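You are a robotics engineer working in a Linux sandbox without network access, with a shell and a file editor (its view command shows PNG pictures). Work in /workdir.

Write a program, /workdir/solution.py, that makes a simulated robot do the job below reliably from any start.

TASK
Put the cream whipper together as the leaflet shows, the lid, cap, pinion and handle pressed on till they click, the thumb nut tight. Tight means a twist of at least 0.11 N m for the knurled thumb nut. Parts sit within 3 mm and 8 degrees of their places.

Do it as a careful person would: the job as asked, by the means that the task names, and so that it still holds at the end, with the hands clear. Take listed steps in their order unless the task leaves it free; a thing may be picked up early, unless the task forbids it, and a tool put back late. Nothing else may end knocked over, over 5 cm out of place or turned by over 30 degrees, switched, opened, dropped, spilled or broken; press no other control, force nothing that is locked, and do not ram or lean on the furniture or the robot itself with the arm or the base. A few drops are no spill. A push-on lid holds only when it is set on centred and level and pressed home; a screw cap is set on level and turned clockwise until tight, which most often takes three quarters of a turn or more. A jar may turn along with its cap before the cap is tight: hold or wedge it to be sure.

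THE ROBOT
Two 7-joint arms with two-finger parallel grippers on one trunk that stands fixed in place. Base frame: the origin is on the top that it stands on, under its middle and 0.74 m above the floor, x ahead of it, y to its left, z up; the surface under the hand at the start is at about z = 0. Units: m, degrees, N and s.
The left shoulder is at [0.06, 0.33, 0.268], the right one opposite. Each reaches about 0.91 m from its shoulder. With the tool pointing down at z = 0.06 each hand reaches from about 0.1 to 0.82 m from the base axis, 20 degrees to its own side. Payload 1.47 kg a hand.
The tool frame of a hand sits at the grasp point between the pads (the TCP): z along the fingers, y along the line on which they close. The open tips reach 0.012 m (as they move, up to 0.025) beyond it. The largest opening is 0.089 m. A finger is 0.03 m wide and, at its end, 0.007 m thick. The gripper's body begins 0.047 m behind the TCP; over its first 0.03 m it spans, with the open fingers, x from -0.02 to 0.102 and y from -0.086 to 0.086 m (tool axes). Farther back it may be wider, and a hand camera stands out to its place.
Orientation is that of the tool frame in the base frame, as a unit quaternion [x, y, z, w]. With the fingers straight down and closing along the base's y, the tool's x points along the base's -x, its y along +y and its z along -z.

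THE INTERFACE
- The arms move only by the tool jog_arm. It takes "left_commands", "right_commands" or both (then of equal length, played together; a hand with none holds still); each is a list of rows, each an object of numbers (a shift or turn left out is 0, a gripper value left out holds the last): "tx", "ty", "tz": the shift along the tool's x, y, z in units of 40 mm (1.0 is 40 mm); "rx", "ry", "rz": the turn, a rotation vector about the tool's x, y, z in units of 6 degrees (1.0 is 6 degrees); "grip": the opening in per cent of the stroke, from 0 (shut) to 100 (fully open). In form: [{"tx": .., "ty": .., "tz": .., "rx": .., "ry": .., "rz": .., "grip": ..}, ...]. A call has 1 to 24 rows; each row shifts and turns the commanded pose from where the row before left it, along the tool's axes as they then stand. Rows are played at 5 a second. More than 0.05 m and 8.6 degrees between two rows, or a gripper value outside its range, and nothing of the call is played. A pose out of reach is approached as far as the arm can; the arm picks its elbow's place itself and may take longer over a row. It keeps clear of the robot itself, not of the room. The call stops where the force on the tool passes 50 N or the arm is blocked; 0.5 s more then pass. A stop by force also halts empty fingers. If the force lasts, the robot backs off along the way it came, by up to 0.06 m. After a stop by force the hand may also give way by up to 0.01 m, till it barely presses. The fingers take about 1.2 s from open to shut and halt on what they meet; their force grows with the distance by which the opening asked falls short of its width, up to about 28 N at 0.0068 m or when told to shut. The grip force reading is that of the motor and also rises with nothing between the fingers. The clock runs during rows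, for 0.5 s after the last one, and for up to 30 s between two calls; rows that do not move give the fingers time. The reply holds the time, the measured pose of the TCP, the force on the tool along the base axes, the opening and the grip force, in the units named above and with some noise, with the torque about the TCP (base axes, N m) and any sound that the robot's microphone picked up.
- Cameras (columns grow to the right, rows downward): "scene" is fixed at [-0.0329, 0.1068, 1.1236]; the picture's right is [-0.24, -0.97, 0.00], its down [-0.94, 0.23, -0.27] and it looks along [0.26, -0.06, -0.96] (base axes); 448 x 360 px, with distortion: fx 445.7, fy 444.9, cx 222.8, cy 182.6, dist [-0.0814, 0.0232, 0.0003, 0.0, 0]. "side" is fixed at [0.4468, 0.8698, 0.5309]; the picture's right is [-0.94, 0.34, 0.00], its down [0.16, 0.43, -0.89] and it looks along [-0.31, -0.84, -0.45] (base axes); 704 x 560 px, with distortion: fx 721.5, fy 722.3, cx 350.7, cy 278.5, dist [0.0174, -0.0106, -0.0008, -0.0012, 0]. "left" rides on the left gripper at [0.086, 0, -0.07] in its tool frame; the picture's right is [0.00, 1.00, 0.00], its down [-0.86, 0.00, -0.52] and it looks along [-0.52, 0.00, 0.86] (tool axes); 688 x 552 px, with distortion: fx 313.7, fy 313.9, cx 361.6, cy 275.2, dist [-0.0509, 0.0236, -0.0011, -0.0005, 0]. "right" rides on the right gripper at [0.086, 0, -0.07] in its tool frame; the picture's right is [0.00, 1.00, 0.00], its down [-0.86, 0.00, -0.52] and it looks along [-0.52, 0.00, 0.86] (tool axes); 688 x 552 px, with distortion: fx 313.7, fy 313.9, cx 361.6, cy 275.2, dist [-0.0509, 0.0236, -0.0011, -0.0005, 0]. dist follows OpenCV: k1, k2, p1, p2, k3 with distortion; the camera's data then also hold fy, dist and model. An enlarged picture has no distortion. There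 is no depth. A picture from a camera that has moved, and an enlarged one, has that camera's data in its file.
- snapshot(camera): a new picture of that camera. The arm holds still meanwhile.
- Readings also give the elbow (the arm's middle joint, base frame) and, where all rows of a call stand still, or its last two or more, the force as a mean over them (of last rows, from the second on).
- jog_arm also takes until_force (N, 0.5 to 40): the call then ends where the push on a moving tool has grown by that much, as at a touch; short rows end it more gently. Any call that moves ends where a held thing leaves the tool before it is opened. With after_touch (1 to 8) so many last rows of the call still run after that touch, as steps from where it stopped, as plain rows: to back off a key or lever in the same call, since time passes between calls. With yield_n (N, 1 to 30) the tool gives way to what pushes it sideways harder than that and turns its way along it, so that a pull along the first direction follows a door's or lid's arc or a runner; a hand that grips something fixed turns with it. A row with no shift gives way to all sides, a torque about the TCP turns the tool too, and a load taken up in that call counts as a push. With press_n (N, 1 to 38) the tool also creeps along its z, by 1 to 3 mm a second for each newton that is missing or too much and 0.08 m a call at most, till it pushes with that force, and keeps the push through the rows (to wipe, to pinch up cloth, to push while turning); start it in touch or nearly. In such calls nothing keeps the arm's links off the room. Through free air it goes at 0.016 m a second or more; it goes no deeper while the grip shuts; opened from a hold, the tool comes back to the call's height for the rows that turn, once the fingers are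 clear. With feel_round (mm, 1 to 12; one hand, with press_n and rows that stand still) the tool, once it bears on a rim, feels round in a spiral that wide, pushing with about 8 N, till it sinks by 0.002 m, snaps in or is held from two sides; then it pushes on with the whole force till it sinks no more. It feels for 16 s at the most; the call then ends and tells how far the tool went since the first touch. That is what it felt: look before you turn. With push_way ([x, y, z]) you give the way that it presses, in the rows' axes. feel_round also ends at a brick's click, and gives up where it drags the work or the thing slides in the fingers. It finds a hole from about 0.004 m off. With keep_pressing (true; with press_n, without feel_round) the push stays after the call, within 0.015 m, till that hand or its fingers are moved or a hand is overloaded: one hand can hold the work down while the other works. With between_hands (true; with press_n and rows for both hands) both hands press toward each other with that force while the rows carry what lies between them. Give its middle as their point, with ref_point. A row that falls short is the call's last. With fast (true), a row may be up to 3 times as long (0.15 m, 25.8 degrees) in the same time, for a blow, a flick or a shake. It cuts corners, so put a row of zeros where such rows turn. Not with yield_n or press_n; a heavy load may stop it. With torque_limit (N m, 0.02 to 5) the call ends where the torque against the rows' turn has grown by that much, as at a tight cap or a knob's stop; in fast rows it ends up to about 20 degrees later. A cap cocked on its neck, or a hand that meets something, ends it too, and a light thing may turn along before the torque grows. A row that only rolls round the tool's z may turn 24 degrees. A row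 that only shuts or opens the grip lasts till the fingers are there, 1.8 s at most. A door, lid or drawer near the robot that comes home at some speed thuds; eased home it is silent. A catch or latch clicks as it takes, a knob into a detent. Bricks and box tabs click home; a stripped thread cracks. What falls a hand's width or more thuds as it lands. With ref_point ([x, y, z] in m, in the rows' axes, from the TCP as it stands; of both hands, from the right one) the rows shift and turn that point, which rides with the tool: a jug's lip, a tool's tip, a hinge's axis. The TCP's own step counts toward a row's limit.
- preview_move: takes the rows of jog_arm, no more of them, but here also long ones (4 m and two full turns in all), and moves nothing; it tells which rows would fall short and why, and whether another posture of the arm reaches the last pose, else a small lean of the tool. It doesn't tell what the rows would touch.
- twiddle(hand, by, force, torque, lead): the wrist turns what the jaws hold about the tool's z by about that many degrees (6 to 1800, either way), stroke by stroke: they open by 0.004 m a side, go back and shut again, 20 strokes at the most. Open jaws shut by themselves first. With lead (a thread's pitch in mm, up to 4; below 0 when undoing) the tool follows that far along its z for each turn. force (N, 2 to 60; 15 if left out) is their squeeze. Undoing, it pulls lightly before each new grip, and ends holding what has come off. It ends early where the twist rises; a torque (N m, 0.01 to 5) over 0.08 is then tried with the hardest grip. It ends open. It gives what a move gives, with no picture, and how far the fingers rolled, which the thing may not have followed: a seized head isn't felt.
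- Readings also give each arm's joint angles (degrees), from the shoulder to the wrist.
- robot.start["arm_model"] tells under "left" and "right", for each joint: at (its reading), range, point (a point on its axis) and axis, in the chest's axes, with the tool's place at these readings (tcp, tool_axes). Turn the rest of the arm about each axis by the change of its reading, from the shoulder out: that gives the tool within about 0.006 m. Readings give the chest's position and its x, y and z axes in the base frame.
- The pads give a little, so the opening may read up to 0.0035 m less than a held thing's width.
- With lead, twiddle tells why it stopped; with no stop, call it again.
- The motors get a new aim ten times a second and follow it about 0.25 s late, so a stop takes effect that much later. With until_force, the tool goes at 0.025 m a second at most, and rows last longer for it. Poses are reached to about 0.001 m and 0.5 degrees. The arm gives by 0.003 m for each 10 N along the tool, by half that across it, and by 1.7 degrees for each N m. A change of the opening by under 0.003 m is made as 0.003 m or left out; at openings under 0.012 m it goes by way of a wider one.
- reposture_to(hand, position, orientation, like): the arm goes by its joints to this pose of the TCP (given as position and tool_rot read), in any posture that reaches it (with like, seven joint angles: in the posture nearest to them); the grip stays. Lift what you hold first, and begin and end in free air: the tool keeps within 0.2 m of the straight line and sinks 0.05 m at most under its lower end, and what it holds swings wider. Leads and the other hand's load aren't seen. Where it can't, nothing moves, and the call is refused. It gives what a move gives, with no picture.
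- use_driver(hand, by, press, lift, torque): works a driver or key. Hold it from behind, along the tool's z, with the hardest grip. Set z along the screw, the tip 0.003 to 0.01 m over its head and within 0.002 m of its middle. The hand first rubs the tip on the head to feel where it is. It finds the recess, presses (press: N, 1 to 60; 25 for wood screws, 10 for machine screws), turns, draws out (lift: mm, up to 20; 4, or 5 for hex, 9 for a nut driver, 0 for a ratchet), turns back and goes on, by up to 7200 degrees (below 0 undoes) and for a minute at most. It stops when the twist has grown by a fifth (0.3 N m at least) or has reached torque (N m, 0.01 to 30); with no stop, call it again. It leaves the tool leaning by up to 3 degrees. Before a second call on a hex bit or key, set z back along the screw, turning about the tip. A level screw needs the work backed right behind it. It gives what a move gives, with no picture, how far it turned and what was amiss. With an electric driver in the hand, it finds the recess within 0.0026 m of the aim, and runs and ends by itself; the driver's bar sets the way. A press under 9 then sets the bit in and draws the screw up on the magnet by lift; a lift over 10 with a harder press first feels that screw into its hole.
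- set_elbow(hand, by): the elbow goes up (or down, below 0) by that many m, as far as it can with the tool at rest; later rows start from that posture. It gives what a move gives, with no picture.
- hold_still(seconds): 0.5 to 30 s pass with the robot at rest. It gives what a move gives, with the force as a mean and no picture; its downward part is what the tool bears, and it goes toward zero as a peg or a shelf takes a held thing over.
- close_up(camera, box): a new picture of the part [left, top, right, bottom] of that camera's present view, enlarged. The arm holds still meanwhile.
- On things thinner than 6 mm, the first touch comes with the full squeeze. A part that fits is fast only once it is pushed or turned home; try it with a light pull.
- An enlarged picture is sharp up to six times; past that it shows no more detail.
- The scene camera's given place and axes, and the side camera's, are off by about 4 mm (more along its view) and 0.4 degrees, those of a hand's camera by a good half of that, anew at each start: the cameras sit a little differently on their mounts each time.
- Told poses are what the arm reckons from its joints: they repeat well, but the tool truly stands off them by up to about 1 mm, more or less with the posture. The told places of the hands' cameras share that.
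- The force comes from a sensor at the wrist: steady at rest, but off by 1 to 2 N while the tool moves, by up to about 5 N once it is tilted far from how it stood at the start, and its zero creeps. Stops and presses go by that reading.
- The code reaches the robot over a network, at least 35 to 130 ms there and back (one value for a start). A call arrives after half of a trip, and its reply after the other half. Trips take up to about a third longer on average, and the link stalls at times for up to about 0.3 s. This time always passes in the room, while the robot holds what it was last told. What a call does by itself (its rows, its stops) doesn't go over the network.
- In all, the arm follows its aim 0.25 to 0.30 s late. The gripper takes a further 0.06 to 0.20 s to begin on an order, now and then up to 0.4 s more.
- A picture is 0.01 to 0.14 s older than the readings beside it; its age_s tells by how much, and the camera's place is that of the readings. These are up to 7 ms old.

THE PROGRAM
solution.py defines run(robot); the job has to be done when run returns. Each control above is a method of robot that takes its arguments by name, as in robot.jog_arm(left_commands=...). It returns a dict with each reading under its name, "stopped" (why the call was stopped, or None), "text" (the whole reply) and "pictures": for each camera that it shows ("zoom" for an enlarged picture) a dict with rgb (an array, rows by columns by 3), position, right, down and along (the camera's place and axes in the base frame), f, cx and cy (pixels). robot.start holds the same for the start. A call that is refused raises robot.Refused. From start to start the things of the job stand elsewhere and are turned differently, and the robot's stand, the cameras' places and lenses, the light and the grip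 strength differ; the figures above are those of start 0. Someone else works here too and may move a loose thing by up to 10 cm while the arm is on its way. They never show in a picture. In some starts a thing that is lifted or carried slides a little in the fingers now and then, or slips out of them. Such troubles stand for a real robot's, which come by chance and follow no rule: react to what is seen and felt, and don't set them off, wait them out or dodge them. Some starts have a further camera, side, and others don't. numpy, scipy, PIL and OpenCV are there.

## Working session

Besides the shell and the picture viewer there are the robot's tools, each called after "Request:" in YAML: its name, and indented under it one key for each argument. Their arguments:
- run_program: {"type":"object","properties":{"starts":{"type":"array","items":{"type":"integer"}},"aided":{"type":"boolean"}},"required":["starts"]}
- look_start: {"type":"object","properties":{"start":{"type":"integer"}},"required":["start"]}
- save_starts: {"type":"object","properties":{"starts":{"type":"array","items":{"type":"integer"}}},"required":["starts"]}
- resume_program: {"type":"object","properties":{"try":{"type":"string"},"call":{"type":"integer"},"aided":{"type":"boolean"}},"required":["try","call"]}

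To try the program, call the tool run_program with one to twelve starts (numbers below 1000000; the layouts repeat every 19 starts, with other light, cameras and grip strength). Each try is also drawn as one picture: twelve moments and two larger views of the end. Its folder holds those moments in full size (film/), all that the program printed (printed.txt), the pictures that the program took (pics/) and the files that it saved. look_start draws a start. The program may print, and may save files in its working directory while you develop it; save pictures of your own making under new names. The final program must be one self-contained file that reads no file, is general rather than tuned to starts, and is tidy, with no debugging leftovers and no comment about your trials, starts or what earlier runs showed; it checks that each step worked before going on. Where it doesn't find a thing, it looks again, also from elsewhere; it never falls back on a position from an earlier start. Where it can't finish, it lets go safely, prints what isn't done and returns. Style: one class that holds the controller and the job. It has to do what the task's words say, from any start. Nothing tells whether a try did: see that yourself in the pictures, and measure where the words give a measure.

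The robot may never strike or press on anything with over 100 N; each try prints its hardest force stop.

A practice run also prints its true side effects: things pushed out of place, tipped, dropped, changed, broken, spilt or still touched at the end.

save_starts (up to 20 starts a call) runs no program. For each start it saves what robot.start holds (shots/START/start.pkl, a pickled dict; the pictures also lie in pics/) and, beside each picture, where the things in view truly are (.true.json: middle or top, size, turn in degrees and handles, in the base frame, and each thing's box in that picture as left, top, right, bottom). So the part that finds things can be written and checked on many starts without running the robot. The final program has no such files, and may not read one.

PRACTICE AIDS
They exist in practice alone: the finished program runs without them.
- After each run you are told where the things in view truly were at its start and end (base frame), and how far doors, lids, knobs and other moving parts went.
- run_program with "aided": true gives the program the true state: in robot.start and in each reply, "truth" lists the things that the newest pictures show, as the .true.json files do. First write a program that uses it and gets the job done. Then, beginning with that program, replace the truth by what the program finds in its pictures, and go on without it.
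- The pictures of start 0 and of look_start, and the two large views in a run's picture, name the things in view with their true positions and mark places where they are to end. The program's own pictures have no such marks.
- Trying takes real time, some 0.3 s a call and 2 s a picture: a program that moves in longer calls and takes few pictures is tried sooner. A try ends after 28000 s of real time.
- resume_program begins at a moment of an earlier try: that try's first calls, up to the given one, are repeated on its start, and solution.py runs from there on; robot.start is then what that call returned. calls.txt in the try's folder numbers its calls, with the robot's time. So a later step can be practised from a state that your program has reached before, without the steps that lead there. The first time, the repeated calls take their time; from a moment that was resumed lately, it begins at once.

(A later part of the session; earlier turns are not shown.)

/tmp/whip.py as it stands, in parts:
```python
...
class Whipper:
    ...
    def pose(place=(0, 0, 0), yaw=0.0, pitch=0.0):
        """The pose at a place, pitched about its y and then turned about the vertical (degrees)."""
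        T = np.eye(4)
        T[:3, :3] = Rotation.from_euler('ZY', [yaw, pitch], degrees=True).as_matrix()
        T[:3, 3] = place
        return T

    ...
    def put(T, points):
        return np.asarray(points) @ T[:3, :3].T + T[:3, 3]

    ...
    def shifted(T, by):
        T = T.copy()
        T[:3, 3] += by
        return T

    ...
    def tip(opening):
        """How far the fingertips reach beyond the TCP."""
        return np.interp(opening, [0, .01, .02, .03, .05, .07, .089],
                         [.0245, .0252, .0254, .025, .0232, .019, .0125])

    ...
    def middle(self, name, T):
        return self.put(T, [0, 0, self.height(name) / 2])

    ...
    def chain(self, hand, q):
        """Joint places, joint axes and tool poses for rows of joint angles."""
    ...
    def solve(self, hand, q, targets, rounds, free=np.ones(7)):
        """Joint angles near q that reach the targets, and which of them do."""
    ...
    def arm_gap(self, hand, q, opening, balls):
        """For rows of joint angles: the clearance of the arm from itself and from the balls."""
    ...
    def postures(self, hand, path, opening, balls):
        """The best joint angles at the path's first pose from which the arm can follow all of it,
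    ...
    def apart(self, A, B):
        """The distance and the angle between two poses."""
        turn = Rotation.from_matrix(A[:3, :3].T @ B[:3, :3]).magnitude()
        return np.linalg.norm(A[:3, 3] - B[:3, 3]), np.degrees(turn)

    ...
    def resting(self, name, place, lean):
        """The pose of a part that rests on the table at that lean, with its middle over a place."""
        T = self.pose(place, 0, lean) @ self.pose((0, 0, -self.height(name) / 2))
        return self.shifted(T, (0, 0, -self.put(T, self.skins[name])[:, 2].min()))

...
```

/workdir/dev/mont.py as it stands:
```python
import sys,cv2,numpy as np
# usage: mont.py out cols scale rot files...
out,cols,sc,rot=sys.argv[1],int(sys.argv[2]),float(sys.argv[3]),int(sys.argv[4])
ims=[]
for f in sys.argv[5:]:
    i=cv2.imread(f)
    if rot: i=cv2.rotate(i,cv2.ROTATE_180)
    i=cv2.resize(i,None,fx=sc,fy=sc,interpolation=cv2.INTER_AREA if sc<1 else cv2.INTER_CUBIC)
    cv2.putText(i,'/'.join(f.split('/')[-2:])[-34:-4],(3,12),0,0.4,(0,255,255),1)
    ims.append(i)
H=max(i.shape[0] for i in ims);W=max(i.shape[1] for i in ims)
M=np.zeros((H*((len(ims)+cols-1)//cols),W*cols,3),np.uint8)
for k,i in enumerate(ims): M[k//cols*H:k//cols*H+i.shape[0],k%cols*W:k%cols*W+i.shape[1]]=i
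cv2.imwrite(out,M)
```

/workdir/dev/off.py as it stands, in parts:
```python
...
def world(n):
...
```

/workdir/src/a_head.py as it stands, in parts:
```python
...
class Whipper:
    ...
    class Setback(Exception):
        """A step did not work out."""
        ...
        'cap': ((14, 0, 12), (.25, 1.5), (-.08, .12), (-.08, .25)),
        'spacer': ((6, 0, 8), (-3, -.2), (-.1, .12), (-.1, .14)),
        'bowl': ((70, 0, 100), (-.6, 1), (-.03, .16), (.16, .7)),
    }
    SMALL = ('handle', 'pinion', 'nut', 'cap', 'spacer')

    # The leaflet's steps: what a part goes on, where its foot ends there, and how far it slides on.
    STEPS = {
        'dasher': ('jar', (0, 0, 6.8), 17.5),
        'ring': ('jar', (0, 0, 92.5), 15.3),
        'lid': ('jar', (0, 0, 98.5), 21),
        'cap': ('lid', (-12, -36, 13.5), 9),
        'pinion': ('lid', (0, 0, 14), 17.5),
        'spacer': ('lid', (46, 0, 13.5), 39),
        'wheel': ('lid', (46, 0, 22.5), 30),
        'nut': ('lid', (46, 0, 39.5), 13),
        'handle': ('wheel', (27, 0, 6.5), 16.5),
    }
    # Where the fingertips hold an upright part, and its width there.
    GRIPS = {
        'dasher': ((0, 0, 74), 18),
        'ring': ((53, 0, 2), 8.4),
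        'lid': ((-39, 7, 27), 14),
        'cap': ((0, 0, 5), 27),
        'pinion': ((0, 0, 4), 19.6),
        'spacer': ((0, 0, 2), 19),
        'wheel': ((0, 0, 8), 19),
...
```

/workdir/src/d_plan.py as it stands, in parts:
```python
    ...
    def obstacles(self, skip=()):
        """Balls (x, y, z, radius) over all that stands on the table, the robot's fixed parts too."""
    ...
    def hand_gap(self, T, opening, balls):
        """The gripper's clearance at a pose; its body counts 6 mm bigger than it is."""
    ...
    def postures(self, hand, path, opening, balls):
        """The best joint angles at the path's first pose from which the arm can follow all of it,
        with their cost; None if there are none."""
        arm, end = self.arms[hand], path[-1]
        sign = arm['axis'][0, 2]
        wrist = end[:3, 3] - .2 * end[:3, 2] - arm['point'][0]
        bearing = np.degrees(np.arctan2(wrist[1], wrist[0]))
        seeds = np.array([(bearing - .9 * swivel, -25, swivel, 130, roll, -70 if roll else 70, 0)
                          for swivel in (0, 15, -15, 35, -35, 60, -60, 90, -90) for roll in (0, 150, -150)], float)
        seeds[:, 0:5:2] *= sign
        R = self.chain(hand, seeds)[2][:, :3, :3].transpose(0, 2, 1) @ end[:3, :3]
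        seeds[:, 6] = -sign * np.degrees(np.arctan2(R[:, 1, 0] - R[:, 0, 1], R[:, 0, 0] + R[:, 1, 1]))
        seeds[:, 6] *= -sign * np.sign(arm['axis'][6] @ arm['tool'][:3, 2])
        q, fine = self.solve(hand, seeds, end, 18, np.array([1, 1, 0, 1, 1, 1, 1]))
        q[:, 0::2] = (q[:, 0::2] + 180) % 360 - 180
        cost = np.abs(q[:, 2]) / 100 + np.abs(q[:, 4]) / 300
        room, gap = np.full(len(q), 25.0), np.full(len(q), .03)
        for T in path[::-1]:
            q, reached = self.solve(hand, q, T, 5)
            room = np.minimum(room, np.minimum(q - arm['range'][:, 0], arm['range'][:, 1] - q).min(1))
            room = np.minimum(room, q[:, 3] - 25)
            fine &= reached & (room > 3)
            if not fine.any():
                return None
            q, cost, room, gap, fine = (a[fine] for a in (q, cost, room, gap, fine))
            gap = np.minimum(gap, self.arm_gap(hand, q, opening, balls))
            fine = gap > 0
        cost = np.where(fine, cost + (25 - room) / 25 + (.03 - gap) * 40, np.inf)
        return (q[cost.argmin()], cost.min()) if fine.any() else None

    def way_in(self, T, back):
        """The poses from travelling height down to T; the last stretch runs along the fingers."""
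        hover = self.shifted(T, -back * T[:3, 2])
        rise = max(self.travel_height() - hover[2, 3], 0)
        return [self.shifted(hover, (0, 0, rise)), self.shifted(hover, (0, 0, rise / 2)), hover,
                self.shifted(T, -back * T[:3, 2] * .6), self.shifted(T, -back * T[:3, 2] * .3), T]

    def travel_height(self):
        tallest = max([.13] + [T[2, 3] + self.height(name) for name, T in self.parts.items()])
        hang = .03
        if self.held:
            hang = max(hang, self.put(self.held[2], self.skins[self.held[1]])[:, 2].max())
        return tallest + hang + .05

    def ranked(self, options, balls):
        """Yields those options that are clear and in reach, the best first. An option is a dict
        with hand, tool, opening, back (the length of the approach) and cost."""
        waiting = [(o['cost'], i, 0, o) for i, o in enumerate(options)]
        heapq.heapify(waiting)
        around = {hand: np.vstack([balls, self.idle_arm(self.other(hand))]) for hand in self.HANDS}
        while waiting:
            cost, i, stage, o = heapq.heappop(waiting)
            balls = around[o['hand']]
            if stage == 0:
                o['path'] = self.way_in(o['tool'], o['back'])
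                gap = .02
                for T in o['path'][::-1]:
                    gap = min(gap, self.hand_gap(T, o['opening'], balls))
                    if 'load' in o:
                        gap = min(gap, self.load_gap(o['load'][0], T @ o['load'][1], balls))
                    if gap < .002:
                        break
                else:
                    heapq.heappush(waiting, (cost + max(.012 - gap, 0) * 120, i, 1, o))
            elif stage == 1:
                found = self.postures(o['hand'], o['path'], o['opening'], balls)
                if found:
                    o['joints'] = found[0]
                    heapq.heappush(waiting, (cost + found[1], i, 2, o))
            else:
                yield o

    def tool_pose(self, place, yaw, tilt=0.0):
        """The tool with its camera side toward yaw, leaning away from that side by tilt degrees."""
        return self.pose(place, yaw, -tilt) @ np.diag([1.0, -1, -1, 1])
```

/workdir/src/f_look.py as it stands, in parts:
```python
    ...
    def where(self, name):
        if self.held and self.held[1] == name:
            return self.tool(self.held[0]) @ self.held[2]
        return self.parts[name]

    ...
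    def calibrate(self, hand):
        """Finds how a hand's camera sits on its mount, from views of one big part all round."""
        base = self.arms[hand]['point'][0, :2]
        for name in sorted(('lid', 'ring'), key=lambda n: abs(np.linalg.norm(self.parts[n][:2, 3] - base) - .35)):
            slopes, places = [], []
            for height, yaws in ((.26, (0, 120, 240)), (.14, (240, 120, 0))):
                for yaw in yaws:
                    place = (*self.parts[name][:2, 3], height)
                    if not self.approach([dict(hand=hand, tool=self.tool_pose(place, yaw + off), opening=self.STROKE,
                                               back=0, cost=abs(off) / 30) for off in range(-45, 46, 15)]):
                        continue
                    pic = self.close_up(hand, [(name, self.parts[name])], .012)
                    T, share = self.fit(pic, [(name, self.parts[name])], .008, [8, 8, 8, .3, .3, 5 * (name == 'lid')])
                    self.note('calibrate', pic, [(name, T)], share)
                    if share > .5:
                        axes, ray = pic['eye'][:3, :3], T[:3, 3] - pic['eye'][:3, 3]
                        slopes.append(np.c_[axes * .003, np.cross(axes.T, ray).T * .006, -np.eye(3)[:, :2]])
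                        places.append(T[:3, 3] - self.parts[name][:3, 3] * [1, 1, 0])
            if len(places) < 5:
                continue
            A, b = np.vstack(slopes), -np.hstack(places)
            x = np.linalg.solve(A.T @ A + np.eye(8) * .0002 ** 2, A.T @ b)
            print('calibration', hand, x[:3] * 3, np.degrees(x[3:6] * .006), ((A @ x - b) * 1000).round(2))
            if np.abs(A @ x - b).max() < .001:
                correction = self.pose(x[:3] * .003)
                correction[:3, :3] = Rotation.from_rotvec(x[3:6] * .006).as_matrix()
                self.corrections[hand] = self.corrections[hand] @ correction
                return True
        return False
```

Request:
run_program:
  starts: [8]
  aided: true

```text
start 8: the program crashed; ended at 125 s after 93 calls; force stops 0; side effects: dairy seal is still touched; picture: runs/015_start8/film.png
truly, at the start (base frame, m): whipper jar middle [0.284, -0.006, 0.055], turned -44.0 degrees; wooden dasher middle [0.398, 0.198, 0.062], turned -161.0 degrees; rubber sealing ring middle [0.45, 0.383, 0.004], turned -99.0 degrees; black spacer middle [0.492, -0.295, 0.005], turned -62.0 degrees; crank wheel middle [0.367, -0.367, 0.012], turned 160.0 degrees; whipper lid middle [0.333, -0.195, 0.028], turned -14.0 degrees; strainer cap middle [0.485, -0.028, 0.009], turned 151.0 degrees; brass pinion middle [0.225, 0.259, 0.01], turned 97.0 degrees; knurled thumb nut middle [0.208, -0.186, 0.008], turned 2.0 degrees; crank handle middle [0.247, 0.155, 0.009], turned 133.0 degrees; whipper leaflet middle [0.66, 0.184, 0.133], turned -93.0 degrees
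truly, at the end (base frame, m): whipper jar middle [0.284, -0.006, 0.055], turned -44.0 degrees; wooden dasher middle [0.285, -0.006, 0.071], turned 151.0 degrees; rubber sealing ring middle [0.448, 0.382, 0.029], turned -99.0 degrees; black spacer middle [0.492, -0.295, 0.005], turned -62.0 degrees; crank wheel middle [0.367, -0.367, 0.012], turned 160.0 degrees; whipper lid middle [0.333, -0.195, 0.028], turned -14.0 degrees; strainer cap middle [0.485, -0.028, 0.009], turned 151.0 degrees; brass pinion middle [0.225, 0.259, 0.01], turned 97.0 degrees; knurled thumb nut middle [0.208, -0.186, 0.008], turned 2.0 degrees; crank handle middle [0.247, 0.155, 0.009], turned 133.0 degrees; whipper leaflet middle [0.66, 0.184, 0.133], turned -93.0 degrees; ribbed dairy paddle middle [0.682, 0.54, 0.005], turned -95.0 degrees; ribbed dairy paddle middle [0.682, 0.63, 0.005], turned -86.0 degrees
 196.82  23.93] lean 0.3 yaw -161.2 own [ 0.3  -0.76 99.58] change [ 0.31 -0.76  0.4 ] rot [ 0.05  0.13 -0.11]
k015_load_dasher share 0.81 at [283.25  -7.08  35.8 ] lean 0.0 yaw 150.9 own [ 0.44 -0.86 99.34] change [ 0.14 -0.1  -0.24] rot [ 0.03 -0.06  0.16]
k016_whipper_jar share 0.58 at [284.19  -6.04   0.17] lean 0.0 yaw -44.0
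miss [-0.76  0.22 21.19]
   > jog_arm 105.0 stopped in row 6 (left hand): the force on the tool changed by as much as was asked; the commanded pose now lies on the row's line, as far along as the tool got ["stopped in row 6 (left hand): the force on the tool changed by as much as was asked; the commanded pose now lies on the row's line, as far along as the tool got"]
touch t 105.0 pos [284.3  -6.1 121.8] F [0.0, 0.4, -0.4] M [-0.06, 0.0, 0.0] w 0.0181 | stopped in row 6 (left hand): the force on the tool changed by as much as was asked; the commanded pose now lies on the row's line, as far along as the tool got | ["left joints allow a turn about the tool's z of: [200.0, -150.0]", "stopped in row 6 (left hand): the force on the tool changed by as much as was asked; the commanded pose now lies on the row's line, as far along as the tool got"]
miss [ 0.15  0.67 15.49]
open t 106.2 pos [284.1  -6.2 121.7] F [0.1, 0.2, 0.1] M [-0.03, 0.02, -0.01] w 0.0256 | None | ["left joints allow a turn about the tool's z of: [200.0, -150.0]"]
k018_seated_dasher share 0.80 at [284.88  -6.29   8.13] lean 0.2 yaw 151.2
k019_measure_ring share 0.91 at [449.85 382.66   0.34] lean 0.0 yaw -99.0
grip ring 0.0104 0.008400000000000001 28.3 [0.1, 0.2, 0.0]
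k020_load_ring share 0.68 at [450.08 381.3   23.91] lean 0.6 yaw -99.1 own [-0.46 52.61 28.07] change [-0.29 -0.4   1.12] rot [-0.11 -0.72 -0.  ]
k021_load_ring share 0.83 at [448.76 381.76  24.81] lean 0.1 yaw -99.1 own [ 0.12 51.46 26.96] change [ 0.59 -1.15 -1.11] rot [ 0.05  0.52 -0.  ]
k022_whipper_jar share 0.00 at [284.19  -6.04   0.17] lean 0.0 yaw -44.0
Traceback (most recent call last):
  File "solution.py", line 1079, in run
    hand, T, seat, o = bring(w, name)
                       ~~~~~^^^^^^^^^
  File "solution.py", line 1068, in bring
    seat = w.seat(name) @ w.pose(yaw=s['yaw'])
                                     ~^^^^^^^
TypeError: 'NoneType' object is not subscriptable
```

```bash
cd /workdir && cut -c1-260 runs/015_start8/printed.txt | head -50; python3 dev/mont.py v/a.png 3 0.75 1 runs/015_start8/k01[5-9]*.png runs/015_start8/k020*.png
```

```text
k001_calibrate_ring share 0.93 at [450.77 383.7   -1.89] lean 0.1 yaw -99.0
k002_calibrate_ring share 0.93 at [448.25 383.4   -1.7 ] lean 0.0 yaw -99.0
k003_calibrate_ring share 0.92 at [449.78 381.57  -1.56] lean 0.0 yaw -99.0
k004_calibrate_ring share 0.92 at [449.86 381.51  -1.23] lean 0.1 yaw -99.0
k005_calibrate_ring share 0.92 at [448.26 382.97  -1.34] lean 0.1 yaw -99.0
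k006_calibrate_ring share 0.94 at [450.45 383.72  -1.54] lean 0.1 yaw -99.0
calibration left [ 1.08  1.14 -0.93] [-0.11 -0.03 -0.05] [ 0.1   0.04 -0.35 -0.02  0.05 -0.16  0.03  0.14 -0.02 -0.08 -0.05  0.31 -0.04 -0.14  0.2   0.01 -0.04  0.  ]
k007_calibrate_lid share 0.91 at [ 334.32 -194.44    2.34] lean 0.1 yaw -13.5
k008_calibrate_lid share 0.89 at [ 331.49 -195.8     2.49] lean 0.2 yaw -13.5
k009_calibrate_lid share 0.86 at [ 334.2  -197.53    2.4 ] lean 0.0 yaw -13.5
k010_calibrate_lid share 0.90 at [ 334.06 -197.57    2.66] lean 0.1 yaw -13.5
k011_calibrate_lid share 0.87 at [ 331.78 -195.54    2.42] lean 0.1 yaw -13.4
k012_calibrate_lid share 0.89 at [ 334.52 -194.64    2.49] lean 0.1 yaw -13.5
calibration right [ 0.89 -0.1   2.72] [0.06 0.1  0.04] [-0.07 -0.04 -0.12 -0.09  0.02  0.03 -0.01  0.01 -0.07  0.09 -0.04  0.19  0.06  0.06 -0.05  0.01 -0.02  0.03]
k013_measure_dasher share 0.90 at [398.49 197.29  -0.18] lean 0.0 yaw -161.3
grip dasher 0.0181 0.018 27.5 [-0.7, -0.1, 0.0]
k014_load_dasher share 0.87 at [398.1  196.82  23.93] lean 0.3 yaw -161.2 own [ 0.3  -0.76 99.58] change [ 0.31 -0.76  0.4 ] rot [ 0.05  0.13 -0.11]
k015_load_dasher share 0.81 at [283.25  -7.08  35.8 ] lean 0.0 yaw 150.9 own [ 0.44 -0.86 99.34] change [ 0.14 -0.1  -0.24] rot [ 0.03 -0.06  0.16]
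k016_whipper_jar share 0.58 at [284.19  -6.04   0.17] lean 0.0 yaw -44.0
miss [-0.76  0.22 21.19]
   > jog_arm 105.0 stopped in row 6 (left hand): the force on the tool changed by as much as was asked; the commanded pose now lies on the row's line, as far along as the tool got ["stopped in row 6 (left hand): the force on the tool changed by as much as was 
touch t 105.0 pos [284.3  -6.1 121.8] F [0.0, 0.4, -0.4] M [-0.06, 0.0, 0.0] w 0.0181 | stopped in row 6 (left hand): the force on the tool changed by as much as was asked; the commanded pose now lies on the row's line, as far along as the tool got | ["left jo
miss [ 0.15  0.67 15.49]
open t 106.2 pos [284.1  -6.2 121.7] F [0.1, 0.2, 0.1] M [-0.03, 0.02, -0.01] w 0.0256 | None | ["left joints allow a turn about the tool's z of: [200.0, -150.0]"]
k018_seated_dasher share 0.80 at [284.88  -6.29   8.13] lean 0.2 yaw 151.2
k019_measure_ring share 0.91 at [449.85 382.66   0.34] lean 0.0 yaw -99.0
grip ring 0.0104 0.008400000000000001 28.3 [0.1, 0.2, 0.0]
k020_load_ring share 0.68 at [450.08 381.3   23.91] lean 0.6 yaw -99.1 own [-0.46 52.61 28.07] change [-0.29 -0.4   1.12] rot [-0.11 -0.72 -0.  ]
k021_load_ring share 0.83 at [448.76 381.76  24.81] lean 0.1 yaw -99.1 own [ 0.12 51.46 26.96] change [ 0.59 -1.15 -1.11] rot [ 0.05  0.52 -0.  ]
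k022_whipper_jar share 0.00 at [284.19  -6.04   0.17] lean 0.0 yaw -44.0
Traceback (most recent call last):
  File "solution.py", line 1079, in run
    hand, T, seat, o = bring(w, name)
                       ~~~~~^^^^^^^^^
  File "solution.py", line 1068, in bring
    seat = w.seat(name) @ w.pose(yaw=s['yaw'])
                                     ~^^^^^^^
TypeError: 'NoneType' object is not subscriptable
```

View /workdir/v/a.png

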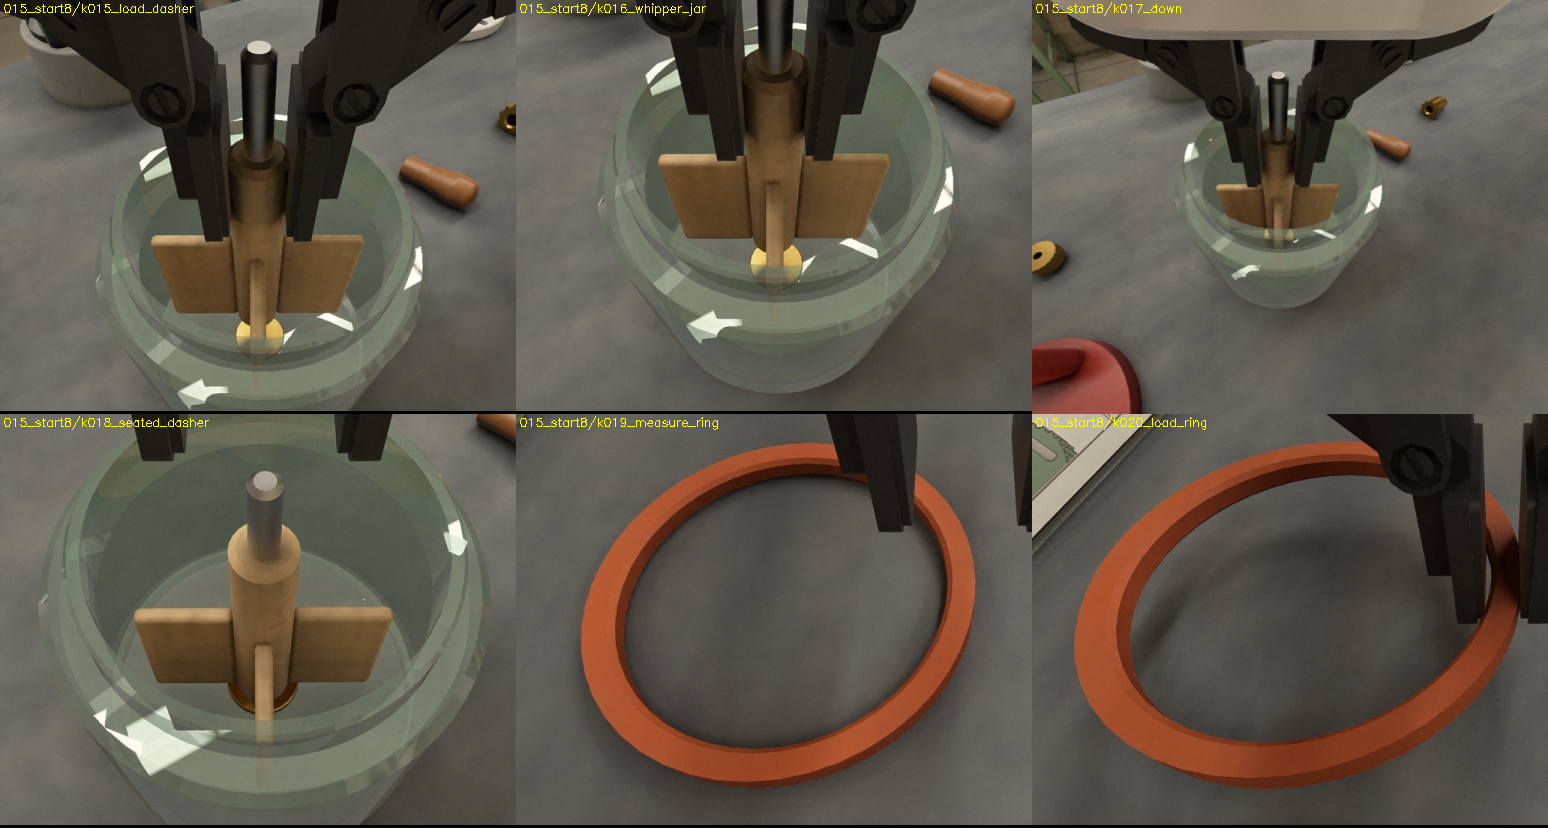

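```bash
cd /workdir && python3 - <<'E'
s=open('src/a_head.py').read()
a=s.index("    # Where the fingertips hold an upright part")
b=s.index("    HANDS =")
s=s[:a]+'''    # The upright line on which the pads close (x, y, from z, to z), and the part's width there.
    GRIPS = {
        'dasher': (0, 0, 74, 93, 18),
        'ring': (52, 0, 3, 6.5, 10.4),
        'lid': (-39, 7, 27, 50, 14),
        'cap': (0, 0, 4, 15, 27),
        'pinion': (0, 0, 4, 16, 19.6),
        'spacer': (0, 0, 2, 9, 19),
        'wheel': (0, 0, 8, 16, 19),
        'nut': (0, 0, 7, 15, 25),
        'handle': (0, 0, 30, 44, 20),
    }
    # Where that line is no axis of symmetry: the ways that the camera's side may face on the part.
    FACINGS = {'ring': (90, -90), 'lid': (90, -90), 'wheel': (0, 180, 30, -30, 150, -150)}

'''+s[b:]
s=s.replace("'dasher': ('jar', (0, 0, 6.8), 17.5)","'dasher': ('jar', (0, 0, 9), 15.3)")
open('src/a_head.py','w').write(s)

s=open('src/d_plan.py').read()
a=s.index("    def way_in(")
b=s.index("    def travel_height")
s=s[:a]+'''    def way_in(self, T, back):
        """The poses from travelling height down to T, by way of a hovering one that is back from it."""
        rise = max(self.travel_height() - T[2, 3] - back[2], 0)
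        return ([self.shifted(T, back + np.array([0, 0, k * rise])) for k in (1, .5)]
                + [self.shifted(T, k * np.array(back)) for k in (1, .6, .3, 0)])

'''+s[b:]
s=s.replace("with hand, tool, opening, back (the length of the approach) and cost.","with hand, tool, opening, back (from there to where it hovers) and cost.")
s=s.replace("""                    if gap < .002:
                        break""","""                    if gap < .001:
                        break""")
s=s.replace("""                    o['joints'] = found[0]
                    heapq.heappush(waiting, (cost + found[1], i, 2, o))
            else:
                yield o""","""                    o['joints'] = found[0]
                    heapq.heappush(waiting, (cost + found[1], i, 2, o))
            else:
                yield dict(o, cost=cost)""")
s=s.replace("""        arm, end = self.arms[hand], path[-1]
""","""        arm, end = self.arms[hand], path[-1]
        if np.linalg.norm(end[:3, 3] - .2 * end[:3, 2] - arm['point'][1]) > .85:
            return None
""")
open('src/d_plan.py','w').write(s)

s=open('src/f_look.py').read()
s=s.replace("back=0, cost","back=np.zeros(3), cost")
open('src/f_look.py','w').write(s)
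E
cat > src/g_grasp.py <<'E'

    # ------------------------------------------------------------------ choosing grasps

    def holds(self, name, T):
        """Ways for the pads to lie on a part that rests at T, the best first. Each has the part's pose
        in the tool frame (own), the tool poses that give it, and a cost."""
        x, y, low, high, width = np.array(self.GRIPS[name]) / 1000
        line = self.put(T, np.linspace([x, y, low], [x, y, high], 20))
        lying = 30 < self.lean(T) < 150
        if lying:
            facings = np.degrees(np.arctan2(T[1, 2], T[0, 2])) + np.array([0, 180])
        else:
            facings = self.yaw(T) + np.array(self.FACINGS.get(name, (0,)))
        turns = (0,) if lying or name in ('lid', 'wheel') else range(0, 360, 20)
        tilts = (0,) if name == 'ring' else (0, 10, -10, 20, -20, 30, 40, 50, 55, 60)
        grid = np.stack(np.meshgrid(np.arange(-.016, .0161, .001), [0], np.arange(-.016, .0161, .0005)), -1).reshape(-1, 3)
        found = []
        for facing, tilt in itertools.product(facings, tilts):
            R = self.tool_pose((0, 0, 0), facing, tilt)[:3, :3]
            tips = line[0] + grid @ R.T
            on_pad = (line - tips[:, None]) @ R
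            held = ((np.abs(on_pad[..., 0]) < .0145) & (on_pad[..., 2] < .0001)).mean(1)
            corners = tips[:, None] + np.outer([-.015, .015], R[:, 0])
            above_foot = ((corners - T[:3, 3]) @ T[:3, 2]).min(1)
            deep = np.clip(-on_pad[..., 2].mean(1), 0, .006) if lying else 0
            costs = (2 * (1 - held) + 25 * np.abs(on_pad[..., 0].mean(1)) + 10 * np.abs(grid[:, 2]) - 150 * deep
                     + abs(tilt) / 25)
            costs[(corners[..., 2].min(1) < .0018) | (held * (high - low) < .003)] = np.inf
            if name == 'wheel':
                costs[above_foot < .0078] = np.inf
            for i in {costs.argmin(), np.where(above_foot > .0015, costs, np.inf).argmin()}:
                if np.isfinite(costs[i]):
                    tool = self.tool_pose(tips[i], facing, tilt) @ self.pose((0, 0, -self.tip(width)))
                    own = np.linalg.inv(tool) @ T
                    found.append(dict(own=own, cost=costs[i], turns=turns))
        return sorted(found, key=lambda hold: hold['cost'])

    def takes(self, hand, name, T, hold):
        """Options to take a part that rests at T with that hold."""
        options = []
        for turn in hold['turns']:
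            own = hold['own'] @ self.pose(yaw=-turn)
            tool = T @ np.linalg.inv(own)
            top = self.put(T, self.skins[name])[:, 2].max()
            options.append(dict(hand=hand, tool=tool, own=own, opening=self.GRIPS[name][4] / 1000 + .014, cost=0,
                                back=-tool[:3, 2] * np.clip(top - tool[2, 3] + .045, .05, .09)))
        return options

    def seat(self, name):
        parent, place, _ = self.STEPS[name]
        P = self.parts[parent]
        return self.pose(self.put(P, np.array(place) / 1000), self.yaw(P))

    def seatings(self, hand, name, own, balls):
        """Options to bring a part that lies so in the fingers onto its seat. Where the fingers are in
        the way, they stop short of it."""
        slide, opening = self.STEPS[name][2] / 1000, self.GRIPS[name][4] / 1000 + .008
        near = balls[np.linalg.norm(balls[:, :3] - self.seat(name)[:3, 3], axis=1) < .2]
        fixed = self.obstacles(self.parts)
        options = []
        for turn in (0,) if name == 'wheel' else range(0, 360, 15):
            goal = self.seat(name) @ self.pose(yaw=turn)
            tool = goal @ np.linalg.inv(own)
            short = next((short for short in np.arange(0, slide - (.0005 if name == 'ring' else .004), .0005)
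                          if self.hand_gap(self.shifted(tool, (0, 0, short)), opening, near) > .001), None)
            if short is None or name in ('dasher', 'lid', 'nut') and short > 0:
                continue
            cost = 60 * short + (180 - self.lean(tool)) / 25
            if name == 'lid':
                crank = self.put(goal, [.073, 0, .06])
                cost += 25 * max(.2 - (np.linalg.norm(fixed[:, :3] - crank, axis=1) - fixed[:, 3]).min(), 0)
            options.append(dict(hand=hand, tool=self.shifted(tool, (0, 0, short)), turn=turn, short=short, cost=cost,
                                opening=opening, back=np.array([0, 0, slide - short + .012])))
        return options

    def layings(self, hand, name, own, P, balls):
        """Options to leave a part that lies so in the fingers resting at P."""
        lean, opening = self.lean(P), self.GRIPS[name][4] / 1000 + .012
        lying = 30 < lean < 150
        level = np.linalg.inv(own)[:3, 1]
        roll = np.degrees(np.arctan2(level[0], level[1]))
        options = []
        for off, turn in itertools.product((0, 7, -7, 14, -14), (0, 180) if lying else range(0, 360, 30)):
            if name in ('lid', 'wheel', 'ring') and off or name in ('handle', 'dasher') and abs(off) > 7:
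                continue
            goal = self.pose(yaw=self.yaw(P) + turn * (not lying), pitch=lean + off) @ self.pose(yaw=roll + turn * lying)
            goal = self.shifted(goal, self.middle(name, P) - self.middle(name, goal))
            goal[2, 3] -= self.put(goal, self.skins[name])[:, 2].min()
            tool = goal @ np.linalg.inv(own)
            tips = self.put(tool, [(x, 0, self.tip(opening)) for x in (-.015, .015)])
            short = max(.001 - tips[:, 2].min(), 0)
            if short < .003 and tool[2, 2] < -.4:
                options.append(dict(hand=hand, tool=self.shifted(tool, (0, 0, short)), goal=goal, short=short,
                                    opening=opening, back=np.array([0, 0, .04]), load=(name, own),
                                    cost=abs(off) / 7 + 500 * short))
        return options

    def route(self, name, T, ends, balls, barred=()):
        """The cheapest hand and hold to take a part from T to one of the options that ends gives."""
        best = None
        for hold in self.holds(name, T):
            if best and hold['cost'] + 1.5 > best['cost']:
                break
            for hand in self.HANDS:
                if any(hand == h and self.apart(hold['own'], own)[1] < 15 for h, own in barred):
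                    continue
                finish = ends(hand, hold['own'])
                take = finish and next(self.ranked(self.takes(hand, name, T, hold), balls), None)
                end = take and next(self.ranked(finish, balls), None)
                cost = end and hold['cost'] + take['cost'] + end['cost']
                if end and (not best or cost < best['cost']):
                    best = dict(hand=hand, hold=hold, cost=cost)
        return best

    def free_places(self, balls):
        """A few places in the middle of the table with the most room round them."""
        places = self.cells[::10, ::10].reshape(-1, 3)
        places = places[(np.abs(places[:, 0] - .32) < .15) & (np.abs(places[:, 1]) < .42)]
        balls = balls[balls[:, 2] < .2]
        balls = np.vstack([balls[balls[:, 3] > 0], balls[balls[:, 3] == 0][::5]])
        room = (np.linalg.norm(places[:, None, :2] - balls[:, :2], axis=-1) - balls[:, 3]).min(1)
        score, found = np.minimum(room, .16) - .12 * np.abs(places[:, 1]), []
        for _ in range(4):
            found.append(places[score.argmax()])
            score[np.linalg.norm(places - found[-1], axis=1) < .1] = -1
        return found

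    def plan(self, name, barred):
        """How to take a part, and where to lay it down first if it can't go straight to its seat."""
        T, balls = self.parts[name], self.obstacles([name])
        known = {}

        def to_seat(hand, own):
            key = hand, tuple(own[:3, 2:].round(3).ravel()), round(self.yaw(own)) * (name in self.FACINGS)
            if key not in known:
                known[key] = list(itertools.islice(self.ranked(self.seatings(hand, name, own, balls), balls), 1))
            return [dict(o, cost=0) for o in known[key]]

        direct = self.route(name, T, to_seat, balls, barred)
        if direct:
            return direct, None
        lean, side = self.lean(T), max(self.RESTS.get(name, (0,)), key=lambda a: 30 < a < 150)
        for rest in [side] if lean > 150 else [0] if lean < 30 else [0, side]:
            for place in self.free_places(balls):
                for yaw in (180, 135, -135, 90, -90, 45, -45, 0) if rest else (0,):
                    P = self.pose(place, yaw) @ self.resting(name, (0, 0, 0), rest)
                    way = self.route(name, T, lambda hand, own: self.layings(hand, name, own, P, balls), balls, barred)
                    if way and self.route(name, P, to_seat, balls):
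                        return way, P
        raise self.Setback(f'there is no way to take the {name}')
E
cat > dev/t_plan.py <<'E'
from off import *
import time,sys
from multiprocessing import Pool
def one(n):
    w=world(n); w.built=['jar']; out=[f'layout {n}']
    for name in w.STEPS:
        t0=time.time()
        if name=='dasher' and n==1: w.parts[name]=w.pose((.172,.247,0))
        if name in('pinion','handle') and len(sys.argv)>2: w.parts[name]=w.pose(w.middle(name,w.parts[name])*[1,1,0],float(sys.argv[2])*(n+1))@w.resting(name,(0,0,0),w.RESTS[name][0])
        line=''
        try:
            for k in range(3):
                way,P=w.plan(name,[])
                own=way['hold']['own']; tool=w.parts[name]@np.linalg.inv(own)
                line+=f" {way['hand'][0]}{180-w.lean(tool):.0f}"
                if P is None: break
                line+=f'>({P[0,3]:.2f},{P[1,3]:.2f},L{w.lean(P):.0f})'; w.parts[name]=P
            balls=w.obstacles([name])
            o=next(w.ranked(w.seatings(way['hand'],name,own,balls),balls))
            line+=f"/{180-w.lean(o['tool']):.0f}"+(f" s{o['short']*1e3:.1f}" if o['short'] else '')
            w.parts[name]=w.seat(name)@w.pose(yaw=o['turn'])
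        except w.Setback as e:
            line+=' FAIL'; w.parts[name]=w.seat(name)
        w.built.append(name)
        out.append(f'{name[:3]}{line} {time.time()-t0:.0f}s')
    print(' | '.join(out),flush=True)
Pool(2).map(one,eval(sys.argv[1]),1)
E
git -C /workdir init -q 2>/dev/null; mv src/g_handle.py dev/g_handle_old.py; export OMP_NUM_THREADS=1 OPENBLAS_NUM_THREADS=1; timeout 550 python3 dev/t_plan.py "[8,0,2,17]"
```

```text
layout 8 | das l0/0 2s | rin l0/0 s13.5 5s | lid l0/0 1s | cap r0/0 3s | pin l55/35 s9.5 166s | spa r0/0 3s | whe r0/0 0s | nut l0/0 1s | han r0/86 6s
layout 0 | das l10/10 2s | rin FAIL 8s | lid r0/0 0s | cap l0/0 3s | pin l10>(0.31,-0.20,L90) l10/80 s7.5 205s | spa r20/20 6s | whe l0/0 0s | nut r0/0 1s | han l55>(0.25,-0.10,L86) l0/86 61s
layout 17 | das r0/0 2s | rin l0/0 s13.5 5s | lid r0/0 0s | cap r10/10 5s | pin l10/80 s6.5 35s | spa r0/0 3s | whe r0/0 0s | nut l40/40 5s | han l20/66 19s
layout 2 | das l10/10 6s | rin l0/0 s13.5 8s | lid r0/0 0s | cap l10/10 5s | pin l60/30 s9.5 153s | spa l10/10 8s | whe l20/20 2s | nut l10/10 2s | han l20/106 33s
```

```bash
cd /workdir && python3 - <<'E'
s=open('src/g_grasp.py').read()
a=s.index("    def seatings(")
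b=s.index("    def layings(")
s=s[:a]+'''    def seatings(self, hand, name, own):
        """Options to bring a part that lies so in the fingers onto its seat. The ring stops short
        of it, where the inner finger meets the jar's rim."""
        slide, short = self.STEPS[name][2] / 1000, .0138 * (name == 'ring')
        fixed = self.obstacles(self.parts)
        options = []
        for turn in (0,) if name == 'wheel' else range(0, 360, 20):
            goal = self.seat(name) @ self.pose(yaw=turn)
            cost = 0
            if name == 'lid':
                crank = self.put(goal, [.073, 0, .06])
                cost = 25 * max(.2 - (np.linalg.norm(fixed[:, :3] - crank, axis=1) - fixed[:, 3]).min(), 0)
            options.append(dict(hand=hand, tool=self.shifted(goal, (0, 0, short)) @ np.linalg.inv(own), turn=turn,
                                short=short, opening=self.GRIPS[name][4] / 1000 + .008, cost=cost,
                                back=np.array([0, 0, slide - short + .012])))
        return options

'''+s[b:]
s=s.replace("def layings(self, hand, name, own, P, balls):","def layings(self, hand, name, own, P):")
a=s.index("    def route(")
b=s.index("    def free_places(")
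s=s[:a]+'''    def route(self, name, T, ends, balls, barred=(), enough=3):
        """The cheapest of the first few hands and holds found that take a part from T to one of the
        options that ends gives."""
        found = []
        for hold in self.holds(name, T):
            if len(found) >= enough or any(way['cost'] < hold['cost'] + 1.5 for way in found):
                break
            for hand in self.HANDS:
                if any(hand == h and self.apart(hold['own'], own)[1] < 15 for h, own in barred):
                    continue
                stages, cost = [ends(hand, hold['own']), self.takes(hand, name, T, hold)], hold['cost']
                for options in sorted(stages, key=len):
                    cost += next(self.ranked(options, balls), {'cost': np.inf})['cost']
                    if np.isinf(cost):
                        break
                else:
                    found.append(dict(hand=hand, hold=hold, cost=cost))
        return min(found, key=lambda way: way['cost'], default=None)

'''+s[b:]
a=s.index("        known = {}")
b=s.index("        direct = ")
s=s[:a]+'''
        def to_seat(hand, own):
            return self.seatings(hand, name, own)

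'''+s[b:]
s=s.replace("self.layings(hand, name, own, P, balls)","self.layings(hand, name, own, P)")
s=s.replace("if way and self.route(name, P, to_seat, balls):","if way and self.route(name, P, to_seat, balls, enough=1):")
s=s.replace("""            for i in {costs.argmin(), np.where(above_foot > .0015, costs, np.inf).argmin()}:
                if np.isfinite(costs[i]):
                    tool = self.tool_pose(tips[i], facing, tilt) @ self.pose((0, 0, -self.tip(width)))
                    own = np.linalg.inv(tool) @ T
                    found.append(dict(own=own, cost=costs[i], turns=turns))
""","""            clear = above_foot > {'wheel': .0078, 'nut': .0065, 'handle': .027, 'dasher': .07}.get(name, .0018)
            i = (costs + 2 * ~clear).argmin()
            if np.isfinite(costs[i]) and (clear[i] or name != 'wheel'):
                tool = self.tool_pose(tips[i], facing, tilt) @ self.pose((0, 0, -self.tip(width)))
                own = np.linalg.inv(tool) @ T
                found.append(dict(own=own, cost=costs[i] + abs(110 - self.lean(own)) / 50 * lying, turns=turns))
""")
s=s.replace("""            if name == 'wheel':
                costs[above_foot < .0078] = np.inf
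""","")
open('src/g_grasp.py','w').write(s)
s=open('dev/t_plan.py').read()
s=s.replace("own,balls),balls))","own),balls))")
open('dev/t_plan.py','w').write(s)
E
export OMP_NUM_THREADS=1 OPENBLAS_NUM_THREADS=1; timeout 550 python3 dev/t_plan.py "[8,0,2,17]"; cat > /tmp/d.py <<'E'
import sys; sys.path.insert(0,'/workdir/dev')
from off import *
w=world(0); w.parts['dasher']=w.seat('dasher'); balls=w.obstacles(['ring'])
for h in w.holds('ring',w.parts['ring']):
    print(h['own'][:3,3]*1e3)
    for o in w.takes('left','ring',w.parts['ring'],h):
        p=w.way_in(o['tool'],o['back'])
        print(o['tool'][:2,3], round(w.hand_gap(o['tool'],o['opening'],balls),3), w.postures('left',p,o['opening'],balls) is not None,end=' | ')
E
python3 /tmp/d.py
```

```text
layout 8 | das l0/0 1s | rin l0/0 s13.8 2s | lid l0/0 0s | cap r0/0 1s | pin l55>(0.44,-0.14,L0) r20/20 4s | spa r0/0 2s | whe r0/0 0s | nut l0/0 1s | han r0/86 1s
layout 0 | das l10/10 2s | rin FAIL 6s | lid r0/0 0s | cap l0/0 1s | pin l10>(0.31,-0.20,L90) l10/80 5s | spa r20/20 3s | whe l0/0 0s | nut r0/0 1s | han l55>(0.25,-0.10,L86) l0/86 3s
layout 2 | das l10/10 3s | rin l0/0 s13.8 2s | lid l0/0 0s | cap l10/10 1s | pin l20/70 0s | spa l0/0 1s | whe l20/20 2s | nut l10/10 2s | han l20/106 1s
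layout 17 | das r0/0 1s | rin l0/0 s13.8 2s | lid r0/0 0s | cap r10/10 3s | pin l10/80 1s | spa r0/0 2s | whe r0/0 0s | nut l40/40 4s | han l30/56 1s
[  0.   -52.    28.21]
[0.22 0.28] 0.02 False | [0.23 0.29] 0.02 False | [0.24 0.31] 0.02 False | [0.25 0.32] 0.02 False | [0.25 0.34] 0.02 False | [0.24 0.36] 0.02 False | [0.23 0.37] 0.02 False | [0.21 0.38] 0.02 False | [0.2  0.38] -0.012 False | [0.18 0.38] -0.039 False | [0.16 0.37] -0.036 False | [0.15 0.36] -0.019 False | [0.15 0.34] -0.031 False | [0.15 0.32] -0.032 False | [0.15 0.31] -0.018 False | [0.16 0.29] -0.006 False | [0.18 0.28] 0.015 False | [0.2  0.28] 0.02 False | [ 0.   52.   28.21]
[0.22 0.28] 0.02 False | [0.23 0.29] 0.02 False | [0.24 0.31] 0.02 False | [0.25 0.32] 0.02 False | [0.25 0.34] 0.02 False | [0.24 0.36] 0.02 False | [0.23 0.37] 0.02 False | [0.21 0.38] 0.02 False | [0.2  0.38] 0.02 False | [0.18 0.38] 0.015 False | [0.16 0.37] -0.006 False | [0.15 0.36] -0.018 False | [0.15 0.34] -0.031 False | [0.15 0.32] -0.032 False | [0.15 0.31] -0.019 False | [0.16 0.29] -0.036 False | [0.18 0.28] -0.039 False | [0.2  0.28] -0.013 False | 
```

```bash
cd /workdir && cat > /tmp/d.py <<'E'
import sys; sys.path.insert(0,'/workdir/dev')
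from off import *
w=world(0); w.parts={}; balls=w.obstacles()
print(w.arms['left']['range'].T, w.state['left_joint angles'])
for r in (.16,.19,.22,.25):
  for z in (.03,.1,.15,.2):
    T=w.tool_pose((.06+r,.33,z),0)
    q=np.array([w.state['left_joint angles']],float); q[0,[0,2,4]]=0
    Tq=w.chain('left',q)[2][0]
    for k in np.linspace(0,1,8):
        q,ok=w.solve('left',q,w.tool_pose(Tq[:3,3]*(1-k)+k*T[:3,3],0),8,np.array([1,1,0,1,1,1,1]))
    print(r,z,q[0].round(),ok,w.arm_gap('left',q,.025,balls)*1e3, w.postures('left',[T],.025,balls))
E
python3 /tmp/d.py; grep -h -i "short\|REFUSED" runs/0{08,09,10,11,12,13}*/printed.txt | cut -c1-250 | head -12
```

```text
[[-175. -116. -175.   -3. -175.  -95. -175.]
 [ 175.  118.  175.  181.  175.  178.  175.]] [48.4, -15.8, -10.1, 113.3, -2.7, 82.3, -141.0]
0.16 0.03 [  0. -49.   0. 191.   0.  38.   0.] [ True] [-23.91] (array([ -68.92,   -9.32,   60.  ,  162.41, -159.5 ,  -23.63,  151.85]), np.float64(1.8932642870975707))
0.16 0.1 [  0. -71.   0. 185.   0.  67.   0.] [ True] [8.35] (array([ -46.74,  -24.02,   35.  ,  160.01, -159.52,  -41.9 ,  150.33]), np.float64(1.2626253438708401))
0.16 0.15 [  0. -74.   0. 177.   0.  77.   0.] [ True] [41.72] (array([  0.06, -73.87,  -0.  , 177.12,   0.01,  76.75,   0.06]), np.float64(0.8448885215870221))
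0.16 0.2 [  0. -73.   0. 169.   0.  84.   0.] [ True] [47.02] (array([  0.06, -72.8 ,   0.  , 168.69,   0.01,  84.12,   0.06]), np.float64(0.5074569076771791))
0.19 0.03 [  0. -33.   0. 185.   0.  28.   0.] [ True] [7.56] (array([  81.3 ,    9.59,  -90.  ,  156.78, -156.8 ,  -25.02,  150.08]), np.float64(1.694519532755659))
0.19 0.1 [  0. -56.   0. 180.   0.  55.   0.] [ True] [30.9] (array([ -80.55,  -35.78,   60.  ,  157.71, -138.78,  -50.23,  124.75]), np.float64(1.4769397107233013))
0.19 0.15 [  0. -61.   0. 174.   0.  68.   0.] [ True] [54.53] (array([  0.05, -61.41,  -0.  , 173.6 ,   0.01,  67.82,   0.05]), np.float64(0.7038848885052232))
0.19 0.2 [  0. -63.   0. 166.   0.  77.   0.] [ True] [77.02] (array([  0.05, -62.89,   0.  , 165.89,   0.01,  77.01,   0.05]), np.float64(0.39549225829209234))
0.22 0.03 [  0. -23.   0. 179.   0.  24.   0.] [ True] [35.] (array([-106.53,  -30.45,   90.  ,  156.41, -124.23,  -37.82,  114.21]), np.float64(1.3305838771019443))
0.22 0.1 [  0. -43.   0. 175.   0.  48.   0.] [ True] [49.06] (array([  0.04, -43.3 ,   0.  , 175.1 ,   0.01,  48.2 ,   0.04]), np.float64(0.7642169476094491))
0.22 0.15 [  0. -51.   0. 170.   0.  61.   0.] [ True] [69.18] (array([  0.04, -50.57,   0.  , 169.51,   0.01,  61.07,   0.05]), np.float64(0.5406058454013696))
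0.22 0.2 [  0. -54.   0. 162.   0.  71.   0.] [ True] [88.77] (array([  0.04, -53.67,  -0.  , 162.49,   0.01,  71.18,   0.05]), np.float64(0.2596821658113116))
0.25 0.03 [  0. -15.   0. 173.   0.  22.   0.] [ True] [56.11] (array([  0.04, -15.38,  -0.  , 173.16,   0.01,  22.22,   0.04]), np.float64(0.6864027653488425))
0.25 0.1 [  0. -34.   0. 170.   0.  44.   0.] [ True] [67.7] (array([  0.04, -33.54,   0.  , 169.93,   0.01,  43.62,   0.04]), np.float64(0.557247933478142))
0.25 0.15 [  0. -41.   0. 165.   0.  56.   0.] [ True] [82.03] (array([  0.04, -41.18,  -0.  , 165.02,   0.01,  56.16,   0.04]), np.float64(0.3609283914543378))
0.25 0.2 [  0. -45.   0. 159.   0.  67.   0.] [ True] [99.] (array([  0.03, -45.18,  -0.  , 158.61,   0.01,  66.58,   0.04]), np.float64(0.10430504264414196))
REFUSED reposture_to {'hand': 'right', 'position': array([0.22, 0.27, 0.21]), 'like': array([ 74.95,  31.24,  -0.  ,  77.12,   0.  ,  71.64, 146.95]), 'orientation': array([ 0.81, -0.59,  0.  ,  0.  ])} it found no way there; nothing moved now [41.8,
REFUSED reposture_to {'hand': 'right', 'position': array([0.22, 0.27, 0.21]), 'like': array([ 74.96,  31.26,  -0.  ,  77.09,   0.  ,  71.65, 131.96]), 'orientation': array([ 0.88, -0.48,  0.  ,  0.  ])} it found no way there; nothing moved now [41.8,
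REFUSED reposture_to {'hand': 'right', 'position': array([0.22, 0.27, 0.21]), 'like': array([ 74.96,  31.28,  -0.  ,  77.07,   0.  ,  71.66, 116.96]), 'orientation': array([ 0.93, -0.36,  0.  ,  0.  ])} it found no way there; nothing moved now [41.8,
REFUSED reposture_to {'hand': 'right', 'position': array([0.22, 0.27, 0.21]), 'like': array([ 74.97,  31.29,  -0.  ,  77.05,   0.  ,  71.67, 101.97]), 'orientation': array([ 0.97, -0.23,  0.  ,  0.  ])} it found no way there; nothing moved now [41.8,
REFUSED reposture_to {'hand': 'right', 'position': array([0.22, 0.27, 0.21]), 'like': array([74.97, 31.3 , -0.  , 77.03,  0.  , 71.67, 86.97]), 'orientation': array([ 0.99, -0.1 ,  0.  ,  0.  ])} it found no way there; nothing moved now [41.8, -22.9,
REFUSED reposture_to {'hand': 'right', 'position': array([0.22, 0.27, 0.21]), 'like': array([74.98, 31.31, -0.  , 77.02,  0.  , 71.68, 71.98]), 'orientation': array([1.  , 0.03, 0.  , 0.  ])} it found no way there; nothing moved now [41.8, -22.9, 2.5
REFUSED reposture_to {'hand': 'right', 'position': array([0.22, 0.27, 0.21]), 'like': array([  74.97,   31.16,   -0.  ,   77.25,    0.  ,   71.59, -138.03]), 'orientation': array([-0.28,  0.96,  0.  ,  0.  ])} it found no way there; nothing moved now
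REFUSED reposture_to {'hand': 'right', 'position': array([0.22, 0.27, 0.21]), 'like': array([74.99, 31.3 , -0.  , 77.02,  0.  , 71.68, 56.99]), 'orientation': array([0.99, 0.16, 0.  , 0.  ])} it found no way there; nothing moved now [41.8, -22.9, 2.5
to left shoulder yaw 0 20 right hand would fall short: row 10, 11, 12, 13, 14, 15, 16, 17, 18, 19, 20 (row 10: the arm would meet the other arm; short by 0.005 m and 0.0 degrees; no clear posture reaches the last pose from here)
to left shoulder yaw 160 20 right hand would fall short: row 5, 6, 7, 8, 9, 10, 11, 12, 13, 14, 15, 16, 17, 18, 19, 20 (row 5: the arm would meet the other arm; short by 0.004 m and 0.0 degrees; no clear posture reaches the last pose from here)
to left shoulder yaw -90 20 right hand would fall short: row 7, 8, 9, 10, 11, 12, 13, 14, 15, 16, 17, 18, 19, 20 (row 7: the arm would meet the other arm; short by 0.004 m and 0.0 degrees; no clear posture reaches the last pose from here)
to mast yaw 180 20 right hand would fall short: row 19, 20 (row 19: the arm would meet the robot's body; short by 0.007 m and 0.0 degrees; no clear posture reaches the last pose from here; it does with the tool turned by [-11.0, 11.0, 0.0] degrees ab
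```

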